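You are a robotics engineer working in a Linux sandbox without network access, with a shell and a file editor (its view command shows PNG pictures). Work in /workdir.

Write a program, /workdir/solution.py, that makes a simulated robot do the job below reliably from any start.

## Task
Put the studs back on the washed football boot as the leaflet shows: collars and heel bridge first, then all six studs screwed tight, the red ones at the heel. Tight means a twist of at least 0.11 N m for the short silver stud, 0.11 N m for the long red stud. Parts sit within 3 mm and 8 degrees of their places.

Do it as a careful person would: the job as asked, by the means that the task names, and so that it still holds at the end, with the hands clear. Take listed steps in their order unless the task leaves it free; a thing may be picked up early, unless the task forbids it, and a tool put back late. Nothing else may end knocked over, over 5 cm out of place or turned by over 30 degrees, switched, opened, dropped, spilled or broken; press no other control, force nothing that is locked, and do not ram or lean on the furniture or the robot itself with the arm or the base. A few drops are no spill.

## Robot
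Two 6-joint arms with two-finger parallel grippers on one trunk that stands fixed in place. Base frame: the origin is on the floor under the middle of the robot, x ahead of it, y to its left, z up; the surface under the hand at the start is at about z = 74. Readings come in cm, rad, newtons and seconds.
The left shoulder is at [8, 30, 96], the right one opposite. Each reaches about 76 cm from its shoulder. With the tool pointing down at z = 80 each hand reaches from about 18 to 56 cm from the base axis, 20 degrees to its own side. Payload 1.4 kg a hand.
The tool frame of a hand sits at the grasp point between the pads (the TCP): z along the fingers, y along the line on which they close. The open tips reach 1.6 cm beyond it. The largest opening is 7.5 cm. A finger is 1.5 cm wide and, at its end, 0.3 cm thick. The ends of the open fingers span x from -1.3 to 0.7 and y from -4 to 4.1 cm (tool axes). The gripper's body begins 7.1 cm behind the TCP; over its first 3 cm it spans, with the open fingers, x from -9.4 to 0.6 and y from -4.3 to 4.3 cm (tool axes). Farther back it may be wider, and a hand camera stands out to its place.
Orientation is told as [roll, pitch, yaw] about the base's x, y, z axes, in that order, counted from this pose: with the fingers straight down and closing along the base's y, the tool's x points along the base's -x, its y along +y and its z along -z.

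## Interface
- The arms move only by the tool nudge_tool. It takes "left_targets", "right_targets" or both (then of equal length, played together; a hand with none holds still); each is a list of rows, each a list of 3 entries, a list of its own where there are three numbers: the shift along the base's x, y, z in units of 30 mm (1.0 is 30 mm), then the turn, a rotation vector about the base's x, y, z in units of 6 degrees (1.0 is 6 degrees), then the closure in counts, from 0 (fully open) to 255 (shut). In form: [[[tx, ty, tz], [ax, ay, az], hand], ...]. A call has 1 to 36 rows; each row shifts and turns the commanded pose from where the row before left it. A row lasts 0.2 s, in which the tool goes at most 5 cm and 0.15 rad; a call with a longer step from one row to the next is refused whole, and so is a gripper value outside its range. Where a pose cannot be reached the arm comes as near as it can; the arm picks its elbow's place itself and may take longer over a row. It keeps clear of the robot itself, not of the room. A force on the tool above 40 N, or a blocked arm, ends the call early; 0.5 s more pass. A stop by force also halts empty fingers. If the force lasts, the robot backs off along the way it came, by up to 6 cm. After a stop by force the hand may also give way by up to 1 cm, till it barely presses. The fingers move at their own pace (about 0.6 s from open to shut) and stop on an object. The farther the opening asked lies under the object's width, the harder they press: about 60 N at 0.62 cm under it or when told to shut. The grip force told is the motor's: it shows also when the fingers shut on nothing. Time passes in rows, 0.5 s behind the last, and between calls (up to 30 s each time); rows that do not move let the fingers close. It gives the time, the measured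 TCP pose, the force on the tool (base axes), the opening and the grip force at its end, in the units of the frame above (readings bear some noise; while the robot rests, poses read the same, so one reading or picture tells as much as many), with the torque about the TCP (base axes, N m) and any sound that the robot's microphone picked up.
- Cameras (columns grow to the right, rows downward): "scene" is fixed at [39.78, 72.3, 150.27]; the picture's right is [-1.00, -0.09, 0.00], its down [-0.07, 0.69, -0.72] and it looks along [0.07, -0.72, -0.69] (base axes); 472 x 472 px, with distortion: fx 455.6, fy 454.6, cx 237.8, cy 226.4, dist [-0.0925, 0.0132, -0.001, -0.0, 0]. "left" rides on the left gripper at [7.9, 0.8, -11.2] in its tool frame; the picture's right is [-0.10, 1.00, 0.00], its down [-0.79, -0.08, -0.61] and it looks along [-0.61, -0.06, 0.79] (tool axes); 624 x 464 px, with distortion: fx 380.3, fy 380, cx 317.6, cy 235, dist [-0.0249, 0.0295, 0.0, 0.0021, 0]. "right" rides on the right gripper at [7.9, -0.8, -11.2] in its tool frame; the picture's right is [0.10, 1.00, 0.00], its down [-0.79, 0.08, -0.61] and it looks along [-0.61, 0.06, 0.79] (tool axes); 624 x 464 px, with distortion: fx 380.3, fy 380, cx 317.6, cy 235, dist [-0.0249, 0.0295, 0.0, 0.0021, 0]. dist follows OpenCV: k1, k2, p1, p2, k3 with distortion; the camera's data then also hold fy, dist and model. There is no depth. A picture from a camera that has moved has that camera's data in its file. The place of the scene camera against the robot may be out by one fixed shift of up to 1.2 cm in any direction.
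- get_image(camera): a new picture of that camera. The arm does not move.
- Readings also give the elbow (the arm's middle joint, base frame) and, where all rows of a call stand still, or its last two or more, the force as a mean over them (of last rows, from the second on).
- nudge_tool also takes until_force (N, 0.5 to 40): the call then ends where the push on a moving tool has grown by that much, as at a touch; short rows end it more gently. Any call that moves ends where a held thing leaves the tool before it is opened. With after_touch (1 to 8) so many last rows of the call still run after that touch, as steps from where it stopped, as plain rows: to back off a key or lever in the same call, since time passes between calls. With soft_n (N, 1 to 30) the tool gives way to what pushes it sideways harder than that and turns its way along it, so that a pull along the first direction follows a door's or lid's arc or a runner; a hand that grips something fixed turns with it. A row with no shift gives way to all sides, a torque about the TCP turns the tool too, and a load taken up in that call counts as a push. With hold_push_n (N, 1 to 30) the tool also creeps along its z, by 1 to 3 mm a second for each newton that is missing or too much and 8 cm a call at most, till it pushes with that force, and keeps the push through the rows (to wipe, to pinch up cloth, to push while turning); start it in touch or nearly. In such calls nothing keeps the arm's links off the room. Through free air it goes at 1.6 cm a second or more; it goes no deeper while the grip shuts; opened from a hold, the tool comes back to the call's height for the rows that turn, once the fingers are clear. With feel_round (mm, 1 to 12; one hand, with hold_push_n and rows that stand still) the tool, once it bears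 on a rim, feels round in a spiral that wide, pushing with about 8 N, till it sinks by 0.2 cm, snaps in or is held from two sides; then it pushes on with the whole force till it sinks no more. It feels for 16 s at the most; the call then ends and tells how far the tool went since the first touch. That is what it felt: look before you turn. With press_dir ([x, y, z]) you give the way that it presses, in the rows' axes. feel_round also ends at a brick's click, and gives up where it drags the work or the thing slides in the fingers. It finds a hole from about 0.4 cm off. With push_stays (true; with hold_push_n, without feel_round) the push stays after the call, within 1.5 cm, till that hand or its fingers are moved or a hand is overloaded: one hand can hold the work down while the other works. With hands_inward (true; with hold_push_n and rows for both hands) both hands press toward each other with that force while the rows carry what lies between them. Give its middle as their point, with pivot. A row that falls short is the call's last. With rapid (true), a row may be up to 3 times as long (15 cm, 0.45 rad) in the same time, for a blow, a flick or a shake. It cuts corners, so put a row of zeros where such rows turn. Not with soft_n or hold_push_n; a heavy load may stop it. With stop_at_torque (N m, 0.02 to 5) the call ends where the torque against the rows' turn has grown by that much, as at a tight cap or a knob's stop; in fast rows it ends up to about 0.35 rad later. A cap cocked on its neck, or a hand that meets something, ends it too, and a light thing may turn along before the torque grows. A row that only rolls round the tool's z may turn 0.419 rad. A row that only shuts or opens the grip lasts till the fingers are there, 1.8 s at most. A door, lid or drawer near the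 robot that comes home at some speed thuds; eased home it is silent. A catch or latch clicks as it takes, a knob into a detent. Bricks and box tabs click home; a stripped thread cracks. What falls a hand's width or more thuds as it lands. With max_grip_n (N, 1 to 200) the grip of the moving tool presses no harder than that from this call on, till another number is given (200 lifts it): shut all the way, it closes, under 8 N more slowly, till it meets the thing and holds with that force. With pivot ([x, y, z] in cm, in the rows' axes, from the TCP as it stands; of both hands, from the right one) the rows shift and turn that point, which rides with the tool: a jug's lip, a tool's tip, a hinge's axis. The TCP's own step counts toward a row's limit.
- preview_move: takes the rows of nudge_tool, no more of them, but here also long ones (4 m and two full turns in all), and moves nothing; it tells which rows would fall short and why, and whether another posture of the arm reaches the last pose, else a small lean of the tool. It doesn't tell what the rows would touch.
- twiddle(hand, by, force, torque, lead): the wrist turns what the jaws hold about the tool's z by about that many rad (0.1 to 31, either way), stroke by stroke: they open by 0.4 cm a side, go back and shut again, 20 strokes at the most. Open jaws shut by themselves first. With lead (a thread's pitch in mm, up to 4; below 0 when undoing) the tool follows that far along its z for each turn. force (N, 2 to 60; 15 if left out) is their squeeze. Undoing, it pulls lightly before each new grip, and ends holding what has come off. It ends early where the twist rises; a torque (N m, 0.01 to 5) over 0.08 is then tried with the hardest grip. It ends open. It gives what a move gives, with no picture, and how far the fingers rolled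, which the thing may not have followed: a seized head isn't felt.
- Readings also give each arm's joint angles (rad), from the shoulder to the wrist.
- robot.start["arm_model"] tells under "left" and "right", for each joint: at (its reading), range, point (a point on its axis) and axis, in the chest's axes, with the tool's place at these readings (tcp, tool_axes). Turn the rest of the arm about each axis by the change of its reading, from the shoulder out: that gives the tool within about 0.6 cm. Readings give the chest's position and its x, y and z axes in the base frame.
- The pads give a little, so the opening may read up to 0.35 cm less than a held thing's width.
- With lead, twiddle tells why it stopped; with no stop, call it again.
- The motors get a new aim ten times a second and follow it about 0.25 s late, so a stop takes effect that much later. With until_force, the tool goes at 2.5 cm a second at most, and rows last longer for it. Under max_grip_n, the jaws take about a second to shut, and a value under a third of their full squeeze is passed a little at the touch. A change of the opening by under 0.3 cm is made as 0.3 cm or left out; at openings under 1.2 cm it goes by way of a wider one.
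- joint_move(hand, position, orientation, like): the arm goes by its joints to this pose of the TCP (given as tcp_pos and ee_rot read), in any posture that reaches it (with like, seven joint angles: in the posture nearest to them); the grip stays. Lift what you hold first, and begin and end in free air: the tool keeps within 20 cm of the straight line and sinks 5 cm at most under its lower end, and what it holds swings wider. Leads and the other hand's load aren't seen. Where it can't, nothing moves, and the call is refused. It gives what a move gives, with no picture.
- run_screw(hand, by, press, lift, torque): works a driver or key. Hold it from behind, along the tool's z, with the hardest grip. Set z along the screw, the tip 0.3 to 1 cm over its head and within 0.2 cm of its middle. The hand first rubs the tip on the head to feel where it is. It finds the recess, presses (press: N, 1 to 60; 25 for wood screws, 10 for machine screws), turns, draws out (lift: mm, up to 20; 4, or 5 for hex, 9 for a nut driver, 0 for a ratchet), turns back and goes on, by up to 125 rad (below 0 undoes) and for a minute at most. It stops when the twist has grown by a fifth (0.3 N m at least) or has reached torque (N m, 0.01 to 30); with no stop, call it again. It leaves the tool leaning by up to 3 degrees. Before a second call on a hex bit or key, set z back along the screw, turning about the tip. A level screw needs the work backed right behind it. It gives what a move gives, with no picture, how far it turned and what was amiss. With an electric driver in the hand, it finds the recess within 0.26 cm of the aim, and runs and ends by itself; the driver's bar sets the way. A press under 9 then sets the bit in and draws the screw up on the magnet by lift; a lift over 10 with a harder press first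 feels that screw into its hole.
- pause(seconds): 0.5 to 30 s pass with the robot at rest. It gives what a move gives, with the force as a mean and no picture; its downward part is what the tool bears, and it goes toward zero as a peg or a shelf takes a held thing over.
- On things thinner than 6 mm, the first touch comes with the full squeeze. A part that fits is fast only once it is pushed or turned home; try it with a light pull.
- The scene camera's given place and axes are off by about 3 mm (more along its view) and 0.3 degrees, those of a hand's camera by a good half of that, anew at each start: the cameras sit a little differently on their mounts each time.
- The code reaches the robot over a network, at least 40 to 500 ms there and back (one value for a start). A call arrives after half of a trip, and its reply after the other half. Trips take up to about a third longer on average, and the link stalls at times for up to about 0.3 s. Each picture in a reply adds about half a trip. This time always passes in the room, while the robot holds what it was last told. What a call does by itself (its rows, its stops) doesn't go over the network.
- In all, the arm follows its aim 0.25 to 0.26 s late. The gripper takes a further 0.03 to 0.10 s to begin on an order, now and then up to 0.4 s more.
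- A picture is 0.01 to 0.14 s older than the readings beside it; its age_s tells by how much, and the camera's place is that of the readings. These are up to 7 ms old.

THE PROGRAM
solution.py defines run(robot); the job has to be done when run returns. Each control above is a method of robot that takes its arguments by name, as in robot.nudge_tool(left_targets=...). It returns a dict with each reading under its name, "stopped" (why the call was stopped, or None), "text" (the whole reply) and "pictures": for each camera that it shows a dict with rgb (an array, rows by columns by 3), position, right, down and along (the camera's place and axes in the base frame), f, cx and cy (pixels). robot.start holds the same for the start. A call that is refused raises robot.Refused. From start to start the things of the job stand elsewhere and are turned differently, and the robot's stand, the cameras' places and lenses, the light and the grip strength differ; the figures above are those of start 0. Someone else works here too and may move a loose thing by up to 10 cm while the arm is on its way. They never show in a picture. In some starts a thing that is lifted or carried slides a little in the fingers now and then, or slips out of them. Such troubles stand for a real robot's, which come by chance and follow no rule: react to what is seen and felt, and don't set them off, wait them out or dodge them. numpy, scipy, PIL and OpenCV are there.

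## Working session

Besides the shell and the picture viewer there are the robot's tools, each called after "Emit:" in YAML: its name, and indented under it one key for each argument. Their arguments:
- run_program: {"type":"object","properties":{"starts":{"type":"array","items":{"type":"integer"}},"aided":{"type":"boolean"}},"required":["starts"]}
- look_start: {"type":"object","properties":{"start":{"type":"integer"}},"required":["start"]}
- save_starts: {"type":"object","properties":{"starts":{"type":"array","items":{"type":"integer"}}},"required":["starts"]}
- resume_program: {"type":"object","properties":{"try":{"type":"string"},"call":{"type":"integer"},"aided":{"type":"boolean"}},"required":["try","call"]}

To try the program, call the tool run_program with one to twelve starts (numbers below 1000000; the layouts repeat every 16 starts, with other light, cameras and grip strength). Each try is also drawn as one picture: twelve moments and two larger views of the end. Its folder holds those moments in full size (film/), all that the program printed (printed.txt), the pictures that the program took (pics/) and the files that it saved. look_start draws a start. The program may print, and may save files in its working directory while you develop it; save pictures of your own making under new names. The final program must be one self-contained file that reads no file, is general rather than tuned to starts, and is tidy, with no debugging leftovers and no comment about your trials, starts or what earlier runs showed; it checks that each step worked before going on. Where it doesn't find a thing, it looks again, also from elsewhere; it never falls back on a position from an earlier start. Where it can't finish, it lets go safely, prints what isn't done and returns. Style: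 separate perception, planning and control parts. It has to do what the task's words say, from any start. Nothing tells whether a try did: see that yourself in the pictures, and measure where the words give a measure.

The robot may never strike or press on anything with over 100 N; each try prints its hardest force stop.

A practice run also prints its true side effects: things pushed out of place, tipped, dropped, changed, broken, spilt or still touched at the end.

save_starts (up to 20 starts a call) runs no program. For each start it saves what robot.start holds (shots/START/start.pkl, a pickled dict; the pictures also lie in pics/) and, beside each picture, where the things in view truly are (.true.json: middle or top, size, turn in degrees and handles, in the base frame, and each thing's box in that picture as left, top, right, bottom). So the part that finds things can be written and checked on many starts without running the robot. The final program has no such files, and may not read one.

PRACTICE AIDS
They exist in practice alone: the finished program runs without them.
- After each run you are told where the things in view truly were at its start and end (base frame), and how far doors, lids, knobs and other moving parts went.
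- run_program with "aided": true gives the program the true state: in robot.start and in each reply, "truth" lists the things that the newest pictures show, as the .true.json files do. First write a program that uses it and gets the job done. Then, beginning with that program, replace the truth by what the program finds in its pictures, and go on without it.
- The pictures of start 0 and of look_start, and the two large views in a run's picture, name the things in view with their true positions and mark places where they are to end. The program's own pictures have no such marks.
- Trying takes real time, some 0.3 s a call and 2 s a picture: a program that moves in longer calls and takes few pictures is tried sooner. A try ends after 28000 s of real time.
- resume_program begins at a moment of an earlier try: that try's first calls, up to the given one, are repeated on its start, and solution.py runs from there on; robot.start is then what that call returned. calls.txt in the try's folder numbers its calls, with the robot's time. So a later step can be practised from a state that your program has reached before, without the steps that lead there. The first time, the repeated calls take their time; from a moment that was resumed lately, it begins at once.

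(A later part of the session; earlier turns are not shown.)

```bash
cd /workdir; cat src/e_finding.py src/f_room.py
```

```text
# =============================================================================
# Perception: finding things
# =============================================================================

Patch = namedtuple("Patch", "middle bearing length width window own surround whole")
Sighting = namedtuple("Sighting", "kind place bearing")
Cue = namedtuple("Cue", "kind lengths widths brightness whole alone deepest_shade")
CUES = {"yellow": Cue("collar", (1.6, 2.8), (0.8, 2.8), -9, 0.7, 0.35, 1.6),
        "red": Cue("red stud", (1.2, 3.2), (0.9, 2.4), -9, 0.7, 0.6, 1.6),
        "white": Cue("bridge", (5.0, 7.2), (1.5, 3.0), 0.45, 0.8, 0.6, 0.6),
        "light and shade": Cue("silver stud", (1.1, 3.4), (0.5, 2.6), 0.3, 0.97, 0.7, 0.9),
        "glint": Cue("silver stud", (0.5, 1.4), (0.3, 1.5), 0.35, 0.8, 0.4, 0.9)}


class TopView:
    """A view redrawn from straight above on one level; clear marks the cells that nothing known hides."""

    def __init__(self, view, centre, half, scale, covers):
        self.scale, self.corner = scale, np.array(centre, float) - [half, half, 0]
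        picture, camera, count = view.picture, view.camera.pose, int(2 * half)
        cells = (np.stack(np.meshgrid(np.arange(count), np.arange(count)), axis=-1) + 0.5) * scale - 0.5
        pixels = picture.project(camera, self.place(cells.reshape(-1, 2))).reshape(count, count, 2)
        pixels = cv2.resize(pixels.astype(np.float32), None, fx=scale, fy=scale)
        self.eye = camera.p
        self.clear = cv2.remap(view.free(covers), pixels, None, cv2.INTER_NEAREST) > 0
        self.rgb = cv2.remap(picture.rgb, pixels, None, cv2.INTER_LINEAR)
        self.grey = self.rgb.mean(axis=2)

    def place(self, cells):
        cells = np.atleast_2d(cells)
        return self.corner + np.c_[(cells + 0.5) / self.scale, np.zeros(len(cells))]

    def cell(self, points):
        return (np.asarray(points)[..., :2] - self.corner[:2]) * self.scale - 0.5

    def blurred(self, image, sigma):
        return cv2.GaussianBlur(np.float32(image), (0, 0), sigma * self.scale)

    def typical(self, image, span):
        return cv2.medianBlur(np.clip(image, 0, 255).astype(np.uint8), int(span * self.scale) | 1).astype(np.float32)


def find_sockets(view):
    """The boot's pose, with the numbers and pixels of the brass sockets that show; None where it doesn't."""
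    top = TopView(view, [45, 0, TABLE_Z + SEAT_HEIGHT + BOSS.middle[2]], 64, 5, ())
    red, green, blue = np.moveaxis(top.rgb, 2, 0)
    warmth = np.clip(red - blue - 5, 0, 60) * (top.clear & (red > green) & (green > blue))
    glint = top.blurred(warmth, 0.35) - top.blurred(warmth, 1.0)
    dark = top.typical(top.grey, 3.5) < 0.8 * np.median(view.picture.grey[view.picture.grey > 70])
    rows, columns = np.nonzero((glint == ndimage.maximum_filter(glint, 9)) & (glint > 2) & dark & top.clear)
    order = np.argsort(-glint[rows, columns])[:24]
    places = top.place(np.c_[columns, rows][order])
    spots, pattern = places[:, 0] + 1j * places[:, 1], SOCKETS[:, 0] + 1j * SOCKETS[:, 1]
    sole = box(np.linspace(-2, 2, 5), np.linspace(-20, 1, 22), (0,))
    plain = np.float32(top.clear & (top.grey < 1.4 * top.typical(top.grey, 3.5) + 5) & dark)
    best, result = 0.0, None
    for (i, j), (a, b) in itertools.product(itertools.permutations(range(len(spots)), 2),
                                            ((0, 5), (1, 4), (0, 3), (1, 2), (2, 5), (3, 4))):
        turn = (spots[j] - spots[i]) / (pattern[b] - pattern[a])
        if not 0.82 < abs(turn) < 1.22:
            continue
        origin = spots[i] - turn * pattern[a]
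        gaps = np.abs(origin + turn * pattern[:, None] - spots)
        seen = gaps.min(axis=1) < 0.8
        score = np.sum(1.2 - gaps.min(axis=1)[seen])
        if seen.sum() >= 4 and score > best:
            pose = Pose([origin.real, origin.imag, TABLE_Z + SEAT_HEIGHT], rot_z(np.angle(turn)))
            cells = top.cell(Pose(pose.p, abs(turn) * pose.R).apply(sole))
            if sample(plain, cells).mean() > 0.9 * max(sample(np.float32(top.clear), cells).mean(), 0.4):
                pixels = view.picture.project(view.camera.pose, places[gaps.argmin(axis=1)[seen]])
                best, result = score, (pose, np.flatnonzero(seen), pixels)
    return result


def find_leaflet(view, near, covers):
    """The pose of the leaflet that stands behind a point, told by its print, and a score up to 1."""
    picture, camera, free = view.picture, view.camera.pose, view.free(covers)
    blur = 0.7 * picture.focal[0] / (np.linalg.norm(camera.p - near) + 20)
    light = cv2.GaussianBlur(picture.grey * free, (0, 0), blur) / (cv2.GaussianBlur(np.float32(free), (0, 0), blur) + 1e-3)

    def poses(guesses):
        return [Pose([*near[:2], TABLE_Z], rot_z(yaw)) @ Pose([behind, aside, 0]) for yaw, behind, aside in guesses]

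    def scores(guesses):
        pixels = picture.project(camera, np.vstack([pose.apply(PAGE_POINTS) for pose in poses(guesses)]))
        u, v = np.rint(np.clip(pixels, 0, picture.size - 1)).astype(int).T.reshape(2, len(guesses), -1)
        seen = free[v, u].astype(float)
        count = seen.sum(axis=1, keepdims=True) + 1e-6
        a, b = ((x - np.sum(x * seen, axis=1, keepdims=True) / count) * seen for x in (light[v, u], PAGE_SHADES))
        likeness = np.sum(a * b, axis=1) / np.sqrt(np.sum(a * a, axis=1) * np.sum(b * b, axis=1) + 1e-6)
        return likeness * np.minimum(count[:, 0] / 170, 1)

    step = np.array([5 * DEG, 2.0, 2.0])
    guesses = box(bearing(near) + step[0] * np.arange(-9, 10), np.arange(6, 31, 2), np.arange(-24, 25, 2))
    for _ in range(4):
        step = step / 2
        best = guesses[np.argsort(-scores(guesses))[:4]]
        guesses = (best[:, None] + box(*[(-1, 0, 1)] * 3) * step).reshape(-1, 3)
    return poses(best)[0], scores(best)[0]


def closed(mask, size):
    return cv2.morphologyEx(np.uint8(mask), cv2.MORPH_CLOSE, np.ones((size, size), np.uint8))


def patches(top, mask, least):
    """Connected patches of a mask: middle, bearing, length, width and the patch's own cells and surround."""
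    count, labels, stats, _ = cv2.connectedComponentsWithStats(np.uint8(mask))
    pad = int(1.5 * top.scale)
    for k in range(1, count):
        left, up, wide, high, area = stats[k]
        if area >= least * top.scale**2 and max(wide, high) < 25 * top.scale:
            window = np.s_[max(up - pad, 0):up + high + pad, max(left - pad, 0):left + wide + pad]
            own = ndimage.binary_fill_holes(labels[window] == k)
            rows, columns = np.nonzero(own)
            points = top.place(np.c_[columns + window[1].start, rows + window[0].start])
            _, axes = np.linalg.eigh(np.cov(points[:, :2].T))
            width, length = np.ptp(points[:, :2] @ axes, axis=0) + 1 / top.scale
            away = ndimage.distance_transform_edt(~own) / top.scale
            yield Patch(points.mean(axis=0), bearing(axes[:, 1]), length, width, window, own,
                        (away > 0.6) & (away < 1.4), top.clear[window][away < 0.4].mean())


def find_block(view, near, reach, covers):
    """The pose of the wooden block, where most of it shows."""
    top = TopView(view, [*near[:2], TABLE_Z + BLOCK_HEIGHT * 0.6], reach + 8, 4, covers)
    red, green, blue = np.moveaxis(top.rgb, 2, 0)
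    wood = closed(top.clear & (red - blue > 0.25 * (red + 20)) & (red > 1.1 * green), 7)
    best = None
    for patch in patches(top, wood, 70):
        _, (a, b), angle = cv2.minAreaRect(cv2.findNonZero(np.uint8(patch.own)))
        length, width = max(a, b) / top.scale, min(a, b) / top.scale
        if 11.5 < length < 17.5 and 7.2 < width < 12 and level_gap(patch.middle, near) < reach:
            best = Pose([*patch.middle[:2], TABLE_Z], rot_z(angle * DEG + (a < b) * np.pi / 2))
    return best


def stud_at(view, free, hole):
    """What stands in a hole of the block: a kind of stud or "nothing"; None where the view doesn't tell."""
    pixels = view.picture.project(view.camera.pose, hole + lathe((0.25, 0.7), (0.25, 0.9), (0.1, 1.0), sides=6))
    if sample(free, pixels).min() < 1:
        return None
    red, wood = (sample(view.picture.colour(hue)[0], pixels).mean() for hue in ("red", "wood"))
    return "red stud" if red > 0.5 else "nothing" if wood > 0.8 else "silver stud"


def find_parts(view, near, reach, covers):
    """Sightings (kind, place, bearing) of the small parts that lie on the table."""
    top = TopView(view, [*near[:2], TABLE_Z + 0.6], reach + 6, 6, covers)
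    if not top.clear.any():
        return []
    red, green, blue = np.moveaxis(top.rgb, 2, 0)
    table = np.median(top.grey[top.clear])
    around = (top.blurred(top.grey * top.clear, 2) + 1e-3 * table) / (top.blurred(top.clear, 2) + 1e-3)
    ground = top.typical(np.where(top.clear, top.grey, around), 7)
    contrast = np.log((top.grey + 10) / (ground + 10)) * top.clear
    colourful = np.ptp(top.rgb, axis=2) > 0.25 * (top.grey + 20)
    shade = np.log(table / (ground + 1))
    masks = {"yellow": top.clear & (green - blue > 0.3 * (green + 20)) & (green > 0.72 * red),
             "red": top.clear & (red - green > 0.4 * (red + 20)),
             "white": closed((contrast > 0.17) & ~colourful, 5),
             "light and shade": closed((np.abs(contrast) > 0.17) & ~colourful, 5),
             "glint": closed((contrast > 0.2) & ~colourful, 5)}
    sightings = []
    for name, cue in CUES.items():
        bare = top.clear & ~colourful & (np.abs(contrast) < 0.15) & (shade > -0.6) & (shade < cue.deepest_shade)
        for patch in patches(top, masks[name], 0.6 * cue.lengths[0] * cue.widths[0]):
            smear = 1.2 * level_gap(patch.middle, top.eye) / (top.eye[2] - TABLE_Z)
            fits = (cue.lengths[0] < patch.length < cue.lengths[1] + smear
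                    and cue.widths[0] < patch.width < cue.widths[1] + smear / 2
                    and contrast[patch.window][patch.own].max() > cue.brightness)
            alone = bare[patch.window][patch.surround].sum() / max(top.clear[patch.window][patch.surround].sum(), 1)
            distinct = patch.whole > cue.whole and alone > cue.alone and smear < 2.6
            new = all(level_gap(patch.middle, other.place) > (3.2 if other.kind == "bridge" else 1.8)
                      for other in sightings)
            if fits and distinct and new and level_gap(patch.middle, near) < reach:
                sightings.append(Sighting(cue.kind, patch.middle * [1, 1, 0] + TABLE_Z * UP, patch.bearing))
    return sightings


def draw_stud(view, kind, pose, corner, size):
    """A stud with each facet in a shade of its own, as the view would show it on a square of pixels."""
    image, camera = np.zeros((size, size), np.float32), view.camera.pose
    eye, light = pose.local(camera.p), (0.7 * UP + 0.5 * camera.R[:, 0]) @ pose.R
    for k in (0, 1, 2) if eye[2] > 0 else (2, 1, 0):
        hull = STUD_FACETS[kind][k]
        corners = np.int32(np.rint(8 * (view.picture.project(camera, pose.apply(hull.points)) - corner)))
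        front = hull.equations @ [*eye, 1] > 0
        shades = (2.5, 1, 1)[k] + (0.3, 0.8, 0.3)[k] * hull.equations[:, :3] @ light
        for triangle, shade in zip(hull.simplices[front], shades[front]):
            cv2.fillConvexPoly(image, corners[triangle], shade, shift=3)
    return image


def edge_directions(image, sigma, faint):
    """Two channels that tell how the edges run, whichever of their sides is the lighter one."""
    down, right = np.gradient(cv2.GaussianBlur(image, (0, 0), sigma))
    slope = sigma * (right + 1j * down)
    doubled = slope**2 / (np.abs(slope)**2 + faint**2)
    return np.dstack([doubled.real, doubled.imag]).astype(np.float32)


def match_stud(view, kind, place, yaws):
    """A stud that lies near a place: its likeness up to 1, the yaw of its head, and the pixel of its hexagon."""
    picture, camera = view.picture, view.camera.pose
    scale = picture.focal[0] / np.linalg.norm(place - camera.p)
    pixel, half, reach = np.rint(picture.project(camera, place)), int(1.8 * scale), int(1.2 * scale)
    sigma = max(0.04 * scale, 0.7)
    light, free = (cv2.getRectSubPix(np.float32(image), (2 * (half + reach) + 1,) * 2, tuple(pixel[0])) for image in
                   (np.log(picture.grey + 20) + (kind == "red stud") * picture.colour("red")[0], view.free([])))
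    window = edge_directions(light, sigma, 0.03) * free[..., None]
    trials = []
    for yaw, roll in itertools.product(yaws, np.arange(0, 60, 15) * DEG):
        drawn = draw_stud(view, kind, resting(kind, place, yaw) @ Pose(R=rot_z(roll)), pixel - half, 2 * half + 1)
        shift, score = peak(cv2.matchTemplate(window, edge_directions(drawn, sigma, 0.05), cv2.TM_CCORR_NORMED))
        trials.append((score, yaw, picture.project(camera, place) + shift))
    return max(trials, key=lambda trial: trial[0])

# =============================================================================
# Perception: what stands where
# =============================================================================

SEATED = [0.03, 0.03, 0.02, 0, 0, 0]        # how well a part's place is known once it is home
STARTED = [0.03, 0.03, 0.2, 0, 0, 0]        # and a stud's while it is being screwed down


class Part(Thing):
    """A collar, bridge or stud; its holder is a hand, the block, the boot, or None on the table."""

    def __init__(self, belief, kind, pose, spread, holder=None):
        super().__init__(belief, pose, spread, SHAPES[kind], holder)
        self.kind, self.tight = kind, False

    def put(self, pose, spread, holder=None):
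        super().put(pose, spread, holder)
        self.parts = (HELD_SHAPES if isinstance(holder, Hand) else SHAPES)[self.kind]

    def rest(self, place, yaw, spread):
        """It lies on the table, at about this place."""
        self.put(resting(self.kind, place, yaw), [spread, spread, 0, 0, 0, 0.15 * (self.kind == "bridge")])

    @property
    def middle(self):
        return self.pose.apply(self.parts[-1][0].middle)


class Room:
    """All that has been found so far."""

    def __init__(self, belief):
        self.belief = belief
        self.platform = Thing(belief, Pose(), np.zeros(6), [(PLATFORM, Pose())])
        self.boot = self.leaflet = self.block = None
        self.leaflet_score, self.parts, self.oriented, self.dismissed = 0.0, [], set(), []

    def things(self):
        return [thing for thing in (self.platform, self.boot, self.leaflet, self.block) if thing] + self.parts

    def held_by(self, holder):
        return [part for part in self.parts if part.holder is holder]

    def loose(self, kind):
        return [part for part in self.parts if part.kind == kind and part.holder in (None, self.block)]

    def fitted(self, kind, socket):
        """The part of this kind that is on a socket of the boot, or None."""
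        return next((part for part in self.held_by(self.boot)
                     if part.kind == kind and level_gap(part.local.p, socket) < 1), None)

    def forget(self, part):
        self.parts = [other for other in self.parts if other is not part]

    def forget_table(self):
        self.parts, self.dismissed = [part for part in self.parts if part.holder], []

    def study(self, view):
        """Take in whatever a wide view shows."""
        self.spot_boot(view)
        if self.boot:
            self.spot_leaflet(view)
            self.spot_block(view)
            self.spot_parts(view)

    def spot_boot(self, view):
        """Find the boot by its sockets, or, once a camera has done so, follow their outlines."""
        if view.camera in self.oriented:
            self.fit_boot(view)
            return
        found = find_sockets(view)
        if not found:
            return
        pose, numbers, pixels = found
        boot = self.boot or Thing(self.belief, pose, [5, 5, 0.2, 0, 0, 0.2],
                                  [(BOSS, Pose(socket)) for socket in SOCKETS] + [(BOOT, Pose())])
        prior = self.belief.state
        view.tie(boot, SOCKETS[numbers] + BOSS.middle, pixels)
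        if sum(share > 0.5 for share in view.fit(boot)[boot]) < 3:
            self.belief.restore(prior)
        else:
            self.boot = boot
            self.oriented.add(view.camera)

    def fit_boot(self, view, *others):
        return view.fit(self.boot, *self.held_by(self.boot), *others)

    def spot_leaflet(self, view):
        if self.leaflet_score < 0.9 or view.camera.holder is None:
            pose, score = find_leaflet(view, self.boot.pose.apply(BOOT_MIDDLE), [self.boot])
            if score > np.clip(self.leaflet_score, 0.7, 0.9):
                self.leaflet, self.leaflet_score = Thing(self.belief, pose, np.zeros(6), [(LEAFLET, Pose())]), score

    def spot_block(self, view):
        pose = find_block(view, self.boot.pose.apply(BOOT_MIDDLE), 50, [self.platform, self.boot, self.leaflet])
        if not pose:
            return False
        if not (self.block and level_gap(pose.p, self.block.pose.p) < 2.5 and view.fit(self.block)[self.block]):
            self.parts = [part for part in self.parts if not self.block or part.holder is not self.block]
            self.block = Thing(self.belief, pose, [1, 1, 0, 0, 0, 0.12], [(BLOCK, Pose())])
            if not view.fit(self.block)[self.block]:
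                return False
        self.read_holes(view)
        return True

    def read_holes(self, view):
        """Note which kind of stud stands in each of the block's holes."""
        free = view.free([self.platform, self.boot, self.leaflet])
        for hole in BLOCK_HOLES:
            kind = stud_at(view, free, self.block.pose.apply(hole))
            known = [part for part in self.held_by(self.block) if level_gap(part.local.p, hole) < 1]
            if kind and [part.kind for part in known] != [kind]:
                self.parts = [part for part in self.parts if part not in known]
                if kind in SHAPES:
                    self.parts.append(Part(self.belief, kind, Pose(hole), [0.03] * 3 + [0] * 3, self.block))

    def is_plausible(self, sighting):
        """Not where it was dismissed, no glint on the bridge, and of a kind that the boot still lacks."""
        rings = [("silver stud", ring.p) for bridge in self.loose("bridge") for _, ring in bridge.solids()]
        return (sum(part.kind == sighting.kind for part in self.held_by(self.boot)) < KIT[sighting.kind]
                and not any(kind == sighting.kind and level_gap(place, sighting.place) < 1.5
                            for kind, place in self.dismissed + rings))

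    def spot_parts(self, view):
        """Note the parts that lie on the table."""
        covers = [thing for thing in self.things() if thing not in self.held_by(None)]
        seen = []
        for sighting in filter(self.is_plausible, find_parts(view, self.boot.pose.apply(BOOT_MIDDLE), 56, covers)):
            known = [part for part in self.held_by(None) if part.kind == sighting.kind and part not in seen
                     and level_gap(part.pose.p, sighting.place) < 3.5]
            part = min(known, key=lambda part: level_gap(part.pose.p, sighting.place), default=None)
            if not part:
                part = Part(self.belief, sighting.kind, Pose(), np.zeros(6))
                self.parts.append(part)
            part.rest(sighting.place, sighting.bearing, 0.6)
            seen.append(part)

    def sits_at(self, view, part, place):
        """Whether a collar or the bridge shows at a place on the boot; a miss along the line of sight tells nothing."""
        part.put(place, [0.3] * 3 + [0.02] * 3, self.boot)
        shows = bool(self.fit_boot(view)[part])
        centres = np.array([offset.apply(shape.middle) for shape, offset in part.parts])
        seen, wanted = part.pose.apply(centres), (self.boot.pose @ place).apply(centres)
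        sight = seen - view.camera.pose.p
        misses = np.linalg.norm(np.cross(seen - wanted, sight), axis=1) / np.linalg.norm(sight, axis=1)
        part.put(place, SEATED, self.boot)
        return shows and np.all(misses < 0.27)

    def refit_held(self, view, part):
        """Follow a part that has slid in the fingers, which it does mostly downward."""
        if view.agreement(part) < 0.5:
            down = part.holder.pose.R[2] * [-1, 0, -1]
            spread = np.array([0.1, 0.02, 0.1, 0.01, 0.06, 0.01]) * (0.25 if part.kind in STUD_FACETS else 1)
            view.fit_widely([part], part.slot, spread, np.r_[0.3 * down, 0, 0, 0])

    def refit(self, view, part, doubt=20 * DEG):
        """Fit a resting part, whose heading may be out by the doubt; tells whether it is there."""
        if part.holder or part.kind not in STUD_FACETS:
            things = [part.holder, *self.held_by(part.holder)] if part.holder else [part]
            return any(view.fit(*things).values()) or view.fit_widely(things, view.camera.holder.drift, 6 * Hand.DRIFT)
        yaws = bearing(part.pose.R[:, 2]) + np.arange(-doubt, doubt, 8 * DEG)
        score, yaw, pixel = match_stud(view, part.kind, part.pose.apply(HEX_MIDDLE), yaws)
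        there = score > 0.2 + 0.03 * doubt          # the more headings are tried, the better a chance match gets
        if there:
            part.nominal = part.nominal.turned(rot_z(yaw - bearing(part.pose.R[:, 2])), part.nominal.apply(HEX_MIDDLE))
            view.tie(part, [HEX_MIDDLE], pixel, noise=1.5)
        return there
```

```bash
cd /workdir; cat src/g_planning.py src/h_arm.py
```

```text
# =============================================================================
# Planning: grips, viewpoints and routes
# =============================================================================

Grip = namedtuple("Grip", "tool width merit")        # the tool's pose in the frame of the part
Stance = namedtuple("Stance", "score tool way")      # the way leads up from the tool's pose
Transfer = namedtuple("Transfer", "score arm part grip goal")
TIP_LIFT = 0.25
OPEN_BY = 1.7
HEX_WIDTH = 1.4
ON_FLATS = 1.35                                      # the jaws read less than this on a head's flats
SCREW_OPENING = 2.9
SET_DOWN_GAP = 0.4                                   # from here a part is lowered onto the table by feel
STEADY_REACH = 0.85                                  # with less reach to spare, a swinging arm rings


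def lying(pose):
    return pose.R[2, 2] < 0.9


def on_table(pose):
    return pose.p[2] < TABLE_Z + 1.5


def grips_for(kind, pose, exact):
    """The ways to take a part that rests like this; exact ones leave no doubt how it lies in the fingers."""
    frame, best_tilt, tilts = Pose(), 33, (15, 25, 33, 40, 45, 50, 53)
    if kind == "collar":
        spots = [((0, 0), 0, 2.1, 0.0)]
    elif kind == "bridge":
        spots = [((-0.2, 0), yaw, 1.2, -0.01 * abs(yaw)) for yaw in ((0,) if exact else (0, -15, 15))]
        if not exact:
            spots += [((-2, 0), yaw, 2.1, -0.1 - 0.005 * abs(yaw)) for yaw in (0, -15, 15, -30, 30)]
            spots += [((0, 0), 90, 6.0, -0.35)]
    elif lying(pose):
        frame = resting(kind, (0, 0), 0).inverse().shifted([-TABLE_Z, 0, 0])
        spots = [((0.12, 0), 0, HEX_WIDTH, -0.2)]
        if exact:
            best_tilt, tilts = -10, (-26, -18, -10, -3)
        else:
            length = np.ptp(np.vstack([hull.points for hull in STUD_FACETS[kind]])[:, 2])
            spots = [((0, 0), side + yaw, HEX_WIDTH, -0.2 - 0.008 * abs(yaw))
                     for side in (0, 180) for yaw in (0, -12, 12, -24, 24)]
            spots += [((length / 2 - SHANK_LENGTH - HEX_MIDDLE[2], 0), yaw, length, -0.5) for yaw in (90, -90)]
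    else:
        spots = [((0, 0), 0, HEX_WIDTH, 0.0)]
    if not exact:
        tilts += (0, -15, -30)
    return [Grip(frame @ pinch([*spot, TIP_LIFT], yaw * DEG, tilt * DEG), width, merit - 0.004 * abs(tilt - best_tilt))
            for spot, yaw, width, merit in spots for tilt in tilts]


def like_poses(kind, pose):
    """The poses in which a part looks as it does in this one."""
    turns = np.arange(0, 360, 360 if lying(pose) else 180 if kind == "bridge" else 10) * DEG
    return [Pose(pose.p, pose.R @ rot_z(turn)) for turn in turns]


def load_spheres(part):
    xs = (-2, 0, 2) if part.kind == "bridge" else (0,)
    return np.c_[part.local.apply([[x, 0, 0.3] for x in xs]), np.full(len(xs), 1.2)]


def off_radial(arm, pose):
    """The angle by which the hand is turned from the arm's own direction."""
    return wrap(bearing(pose.R[:, 1]) - np.pi / 2 - bearing(pose.p - arm.model.base))


class Planner:
    """Plans for the room as it is believed to be now; the ignored things are no obstacles."""

    def __init__(self, room, *ignored):
        self.room, self.comforts = room, {}
        things = [thing for thing in room.things() if not isinstance(thing.holder, Hand)]
        self.solids = [solid for thing in things if thing not in ignored for solid in thing.solids()]

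    def gaps(self, spheres):
        """Each sphere's distance from the nearest obstacle."""
        flat = spheres.reshape(-1, 4)
        gaps = flat[:, 2] - TABLE_Z
        for shape, pose in self.solids:
            local = pose.local(flat[:, :3])
            near = np.linalg.norm(local - shape.middle, axis=1) < shape.radius + 4 + flat[:, 3]
            if near.any():
                gaps[near] = np.minimum(gaps[near], shape.distance(local[near]))
        return (gaps - flat[:, 3]).reshape(spheres.shape[:-1])

    def comfort(self, arm, pose, width, room=0.0):
        """1 where the arm takes the pose with ease and keeps clear, below 0 where it can't."""
        key = (arm.side, pose.p.tobytes(), pose.R.tobytes(), width, room)
        if key not in self.comforts:
            q = arm.model.solve(pose)
            q = arm.hand.joints_for(pose) if arm.model.ease(q) > -0.4 else q
            comfort = min(arm.model.ease(q), 1.0)
            if comfort > 0:
                spheres = arm.hand.body(q, hand_spheres(width))
                wanted = np.minimum(0.35 + 0.08 * np.linalg.norm(spheres[:, :3] - pose.apply(FINGER_END), axis=1), 2.5)
                comfort = min(comfort, np.min((self.gaps(spheres) - room) / wanted))
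            self.comforts[key] = comfort
        return self.comforts[key]

    def stance(self, arm, poses, grip, taking=False):
        """The best way to hold a part in one of these poses; from the table it may be taken at a slant."""
        best = Stance(0.0, None, UP)
        tools = sorted((pose @ grip.tool for pose in poses), key=lambda tool: abs(off_radial(arm, tool)))
        for tool, slant in itertools.product(tools, (0, 1) if taking and on_table(poses[0]) else (0,)):
            cost, comfort = 0.1 * (abs(off_radial(arm, tool)) + slant), 1.0
            way = UP - slant * np.cross(tool.R[:, 1], UP)
            for height, leeway in ((0, 1), (3.5, 2), (1.7, 2)):
                if comfort - cost > best.score:
                    comfort = min(comfort, leeway * self.comfort(arm, tool.shifted(height * way), grip.width + OPEN_BY))
            if comfort - cost > best.score:
                best = Stance(comfort - cost, tool, way)
        return best

    def transfer(self, arms, part, start, goal, least=0.0):
        """The best way to bring a part from one pose to another with one grip, or None."""
        best, grips = None, grips_for(part.kind, start, exact=not on_table(goal))
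        for arm, grip in itertools.product(arms, sorted(grips, key=lambda grip: -grip.merit)):
            score = 1.0
            for pose in (start, goal):
                if score + grip.merit > (best.score if best else -1) and score > least:
                    score = min(score, self.stance(arm, like_poses(part.kind, pose), grip, pose is start).score)
            if score > least and score + grip.merit > (best.score if best else -1):
                best = Transfer(score + grip.merit, arm, part, grip, goal)
        return best

    def free_spots(self, kind):
        """Poses in which a part can rest on the open table in front of the boot."""
        boot = self.room.boot.pose
        for x, y in itertools.product((-15, -21, -27), (-9, 3, -21, 15)):
            place = boot.apply([x, y, 0])
            if self.gaps(np.array([[*place[:2], TABLE_Z + 9, 0], [*place[:2], TABLE_Z + 5, 0]])).min() > 4.9:
                for yaw in range(0, {"collar": 30, "bridge": 180}.get(kind, 360), 30):
                    yield resting(kind, place, yaw * DEG)

    def spot_for(self, arm, kind, grip):
        """The best spot for a held part; a stud that can't be laid flat is left leaning, so that it lies down."""
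        def score(choice):
            spot, slope = choice
            return self.stance(arm, like_poses(kind, spot.shifted(SET_DOWN_GAP * UP)), grip).score * (1 - slope / 60)

        choices = [(spot.shifted(slope / 180 * UP) @ Pose(R=rot_y(-slope * DEG)), slope)
                   for spot in self.free_spots(kind) for slope in ((0, 25, 45) if kind in STUD_FACETS else (0,))]
        return max(choices, key=score)[0]

    def detour(self, arms, part, goal):
        """A first transfer to a spot on the table from which a second one reaches the goal, or None."""
        best = Transfer(-1.0, None, part, None, None)
        for spot in self.free_spots(part.kind) if part.holder is None else ():
            second = self.transfer(arms, part, spot, goal)
            first = second and second.score > best.score and self.transfer(arms, part, part.pose, spot)
            if first and min(first.score, second.score) > best.score:
                best = first._replace(score=min(first.score, second.score))
            if best.score > 0.7:
                break
        return best if best.arm else None

    def in_sight(self, eye, point):
        return not any(shape.blocks(pose.local(eye), pose.local([point]), 0.3)[0]
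                       for shape, pose in self.solids if shape.radius > 10)

    def viewpoint(self, arm, point, distance, turn=0.0, tilt=15 * DEG):
        """A pose from which the hand's camera sees the point below the fingers, and its score."""
        best = (0.0, None)
        choices = box(np.arange(-80, 81, 20) * DEG, np.arange(0, 51, 10) * DEG, distance * np.array([1, 1.2, 1.5, 2]))
        costs = np.abs(choices - [turn, tilt, distance]) @ [0.25, 0.3, 0.5 / distance]
        for cost, (yaw, lean, reach) in zip(np.sort(costs), choices[np.argsort(costs)]):
            if 2 - cost <= best[0]:
                break
            R = tool_rotation(bearing(point - arm.model.base) + yaw, lean)
            eye = point - reach * R @ [-0.4, 0, 0.917]
            pose = Pose(eye - R @ arm.mount.p, R)
            comfort = self.comfort(arm, pose, 7.5, room=2.5) if self.in_sight(eye, point) else -1
            if comfort > 0 and 1 + comfort - cost > best[0]:
                best = (1 + comfort - cost, pose)
        return best

    def first_twist(self, arm, axis):
        """Poses that turn the tool clockwise round an upright axis: by 10 degrees, and on as far as there is room."""
        poses = [arm.hand.pose.turned(rot_z(-k * 5 * DEG), axis) for k in range(13)]
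        return poses[:3] + list(itertools.takewhile(
            lambda pose: min(self.comfort(arm, pose.shifted(lift * UP), SCREW_OPENING) for lift in (0, 2)) > 0.5, poses[3:]))

    def sweep(self, arm, point, width):
        """The best stroke round an upright axis through a point: score, tilt, first and last yaw."""
        best = (0.0, None, None, None)
        yaws = bearing(point - arm.model.base) + np.arange(-75, 76, 7.5) * DEG
        for tilt in np.array([33, 40, 46, 52, 58]) * DEG:
            poses = [pinch(point, yaw, tilt) for yaw in yaws]
            spare = np.array([arm.model.spare_reach(arm.hand.joints_for(pose)) for pose in poses])
            comfort = np.minimum([self.comfort(arm, pose, width) for pose in poses], (spare - STEADY_REACH) / 1.8)
            for steps, gain in ((16, 1.0), (14, 0.9), (8, 0.55), (6, 0.45), (4, 0.1), (2, 0.02)):
                worst = np.lib.stride_tricks.sliding_window_view(comfort, steps + 1).min(axis=1)
                scores = gain * np.minimum(worst / 0.6, 1) * (1 - 0.01 * np.abs(np.arange(len(worst)) + steps / 2 - 10))
                k = scores.argmax()
                if scores[k] * (1 - 0.1 * tilt) > best[0]:
                    best = (scores[k] * (1 - 0.1 * tilt), tilt, yaws[k + steps], yaws[k])
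        return best

    def stopovers(self, arm, q):
        """Postures above, behind and beside a given one, for getting to it or away from it."""
        pose, swing = arm.model.forward(q), rot_z(q[0])
        shifts = [[-back, 0, lift] for lift in (4, 9, 16, 24) for back in (0, 5, 12, 22)]
        shifts += [[-back, aside, lift] for back, lift in ((0, 2), (6, 8)) for aside in (-5, 5)] + [[-6, 0, 1.5]]
        poses = [pose.shifted(swing @ shift) for shift in shifts]
        poses += [Pose(arm.model.base + swing @ [out, 0, 5], tool_rotation(q[0], tilt * DEG))
                  for out, tilt in ((22, 8), (36, 25))]
        return [q] + [q for q in map(arm.model.solve, poses) if arm.model.ease(q) > 0.3]

    def route(self, arm, goal, spheres):
        """Postures that lead the hand, given as spheres, to a pose; None where there is no clear way."""
        ends = [arm.hand.q, arm.hand.joints_for(goal)]
        bodies = [arm.hand.body(q, spheres) for q in ends]
        end_gaps = [self.gaps(body) for body in bodies]
        known = {}

        def clear(a, b, margin):
            """Whether a leg keeps the margin, which sets in gradually from the route's ends."""
            key = (a.tobytes(), b.tobytes())
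            if key not in known:
                path = np.array([arm.hand.body(q, spheres) for q in np.linspace(a, b, int(length(a, b) / 2.5) + 2)])
                known[key] = self.gaps(path), [np.linalg.norm((path - body)[..., :3], axis=2) for body in bodies]
            gaps, ways = known[key]
            wanted = np.minimum(*[gap - 0.3 + 0.1 * margin * way for gap, way in zip(end_gaps, ways)])
            return np.all(gaps >= np.minimum(wanted, margin))

        def length(a, b):
            return np.linalg.norm((a - b) * [50, 45, 35, 22, 18, 9])

        ways = [(ends[0], a, b, ends[1]) for a, b in itertools.product(*[self.stopovers(arm, q) for q in ends])]
        ways.sort(key=lambda way: sum(length(a, b) + 5 * (a is not b) for a, b in zip(way, way[1:])))
        for margin, way in itertools.product((2.5, 1.6, 0.9), ways):
            if clear(*way[:2], margin) and clear(*way[2:], margin) and clear(*way[1:3], margin):
                return [b for a, b in zip(way, way[1:]) if a is not b]
        return None

# =============================================================================
# Control: one arm
# =============================================================================

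SHUT = 255


class Mishap(Exception):
    """A step did not work."""


class Slip(Mishap):
    """What a hand held has left its fingers."""


class Blocked(Mishap):
    """An arm was stopped on its way."""


def closure_for(width):
    return int(round(np.clip(SHUT * (1 - width / 7.5), 0, SHUT)))


def straight_path(start, end, step=2.5):
    twist = start.twist_to(end)
    count = int(max(np.linalg.norm(twist[:3]) / step, np.linalg.norm(twist[3:]) / 0.145)) + 1
    return [start.twisted(twist * k / count) for k in range(1, count + 1)]


def joint_path(model, q_start, q_end, step=3.5):
    poses = [model.forward(q_start + (q_end - q_start) * k / 12) for k in range(13)]
    twists = np.array([a.twist_to(b) for a, b in zip(poses, poses[1:])])
    count = int(12 * max(np.linalg.norm(twists[:, :3], axis=1).max() / step,
                         np.linalg.norm(twists[:, 3:], axis=1).max() / 0.125)) + 1
    return [model.forward(q_start + (q_end - q_start) * k / count) for k in range(1, count + 1)]


class Arm:
    """Moves one tool to true poses; aim is the pose that the motors were last told."""

    def __init__(self, rig, side):
        self.rig, self.side, self.model = rig, side, ARMS[side]
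        self.hand = Hand(rig.belief, side)
        self.hand.read(rig.robot.start)
        self.aim, self.closure = self.hand.reading, closure_for(self.hand.width)
        self.mount = self.hand.reading.inverse() @ Picture(rig.robot.start["pictures"][side]).told
        self.camera = Thing(rig.belief, self.mount, [0.2] * 3 + [0.002] * 3, holder=self.hand)
        self.gripper = Thing(rig.belief, Pose(), np.zeros(6), holder=self.hand)

    def play(self, aims, **options):
        """One call with aims as rows; gives why it stopped, if it did."""
        steps = [start.twist_to(end) for start, end in zip([self.aim, *aims], aims)]
        rows = [[list(step[:3] / 3), list(step[3:] / (6 * DEG)), self.closure] for step in steps]
        reply = self.rig.robot.nudge_tool(**{self.side + "_targets": rows}, **options)
        self.rig.absorb(reply)
        self.aim = aims[-1]
        if not (reply["stopped"] or "out of reach" in reply["text"]):
            return None
        shortfall, self.aim = np.linalg.norm(self.aim.p - self.hand.reading.p), self.hand.reading
        return reply["stopped"] or ("out of reach" if shortfall > 2 else None)

    def pace(self, aim):
        """The longest step of a row; a stretched arm goes slowly, or it would ring."""
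        return np.clip(0.6 * self.model.spare_reach(self.model.solve(aim)), 0.5, 4.5)

    def send(self, aims, closure=None):
        """Go through aims; where a held thing only shifts in the fingers, grip it again and go on."""
        self.closure = self.closure if closure is None else closure
        aims, shifts = [self.model.attainable(aim) for aim in aims], 0
        while aims:
            aims = [aim for leg in zip([self.aim, *aims], aims) for aim in straight_path(*leg, self.pace(leg[1]))]
            stop = self.play(aims[:36])
            if stop and "left the tool" in stop and shifts < 5:
                row = int(re.search(r"\d+", stop)[0]) if "row" in stop else len(aims[:36])
                self.play([self.aim])
                aims, shifts = aims[row - 1:], shifts + 1
            elif stop:
                raise Blocked(f"the {self.side} arm stopped: {stop}")
            else:
                aims = aims[36:]
            if self.closure == SHUT and not self.holding:
                raise Slip(f"the {self.side} hand is empty")

    @property
    def holding(self):
        return self.closure == SHUT and self.hand.width > 0.25

    def swing(self, q, closure=None):
        self.send(joint_path(self.model, self.model.solve(self.aim), q), closure)

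    def shift(self, shift, step=2.5):
        self.send(straight_path(self.aim, self.aim.shifted(shift), step))

    def open(self, width):
        self.send([self.aim], closure_for(width))

    def shut(self, force):
        self.closure = SHUT
        if self.play([self.aim], max_grip_n=force):
            self.play([self.aim])
        return self.hand.width

    def trim(self, miss):
        """Move the aim by a twist, and on through the swing joint's play."""
        lever = np.cross(UP, self.hand.pose.p - self.model.base)
        aside = miss[:3] @ lever / np.linalg.norm(lever)
        play = lever * (self.hand.slack + np.sign(aside) * self.hand.PLAY) * (abs(aside) > 0.04)
        step = np.clip(np.linalg.norm(miss[:3]) / 3, 0.35, 1.5)
        self.send(straight_path(self.aim, self.aim.twisted(miss + np.r_[play, 0, 0, 0]), step))

    def settle(self, pose, level=0.1, height=0.15, tries=5):
        """Trim the aim till the tool rests at the pose, in spite of friction and play."""
        for k in range(tries):
            miss = self.hand.pose.twist_to(pose)
            if np.hypot(*miss[:2]) < level and abs(miss[2]) < height:
                break
            self.trim(miss * [1, 1, 1, 0.6, 0.6, 0.6] * (1 if k < 2 else 0.7))
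            if np.linalg.norm(self.hand.reading.p - self.aim.p) > 2.2:
                self.relax()
                raise Mishap(f"something is in the way of the {self.side} hand")
        if level_gap(self.hand.pose.p, pose.p) > 0.7:
            raise Mishap(f"the {self.side} hand does not get to its place")

    @property
    def ahead(self):
        return np.cross(self.hand.pose.R[:, 1], UP)

    @property
    def lag(self):
        """How far the tool stays above its aim; it grows with what the tool presses on."""
        return self.hand.reading.p[2] - self.aim.p[2]

    def lower(self, pose, free, beyond=0.4):
        """Go down toward a pose till the tool bears on something; steer only while more than free above it."""
        sunk = 1.0
        while self.lag < (0.75 if sunk < 0.1 else 1.5) and self.hand.pose.p[2] > pose.p[2] - beyond:
            before = self.hand.pose.p
            steer = 0.7 * (pose.p - before) if before[2] - pose.p[2] > free else -0.08 * self.ahead * (self.lag > 0.3)
            self.trim(np.r_[steer[:2], -0.25, 0, 0, 0])
            sunk = before[2] - self.hand.pose.p[2]

    def wiggle(self, size):
        """Let the aim circle once, so that what bears on a rim may slip in."""
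        ahead, turns = self.ahead, np.linspace(0, 3 * np.pi, 13)
        self.send([self.aim.shifted(size * (np.sin(t) * ahead + 0.7 * np.cos(t) * np.cross(UP, ahead))) for t in turns]
                  + [self.aim])

    def relax(self):
        """Take back what the aim presses by."""
        self.shift((self.hand.reading.p - self.aim.p) * 0.7)

    def rise(self):
        """Get clear of whatever is round the fingers, without spreading them or losing what they hold."""
        self.send([self.aim.shifted(3 * UP)], self.closure if self.holding else closure_for(max(self.hand.width, 1.0)))

    def let_go(self):
        if self.holding:
            self.relax()
            self.open(self.hand.width + OPEN_BY)
            self.shift(3 * UP, step=1.0)
        else:
            self.rise()


class Rig:
    """Both arms and all cameras."""

    def __init__(self, robot):
        self.robot, self.belief = robot, Belief()
        self.arms = [Arm(self, side) for side in SIDES]
        self.room = Room(self.belief)
        self.scene = Thing(self.belief, Picture(robot.start["pictures"]["scene"]).told, [0.7] * 3 + [0.005] * 3)

    def absorb(self, reply):
        for arm in self.arms:
            arm.hand.read(reply)

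    def look(self, arm=None, reply=None):
        """A view from a hand's camera, taken once it is at rest, or from the scene camera."""
        name = arm.side if arm else "scene"
        picture = Picture((reply or self.robot.get_image(camera=name))["pictures"][name])
        if arm and np.linalg.norm(picture.told.p - (arm.hand.reading @ arm.mount).p) > 0.3:
            self.absorb(self.robot.pause(seconds=1.0))
            picture = Picture(self.robot.get_image(camera=name)["pictures"][name])
        if arm:
            arm.hand.move_to(picture.told @ arm.mount.inverse())
            arm.gripper.parts = gripper_parts(arm.hand.width)
        spheres = np.vstack([other.hand.body(other.hand.q, hand_spheres(other.hand.width))
                             for other in self.arms if other is not arm])
        return View(picture, arm.camera if arm else self.scene, self.room, [arm.gripper] if arm else [], spheres)
```

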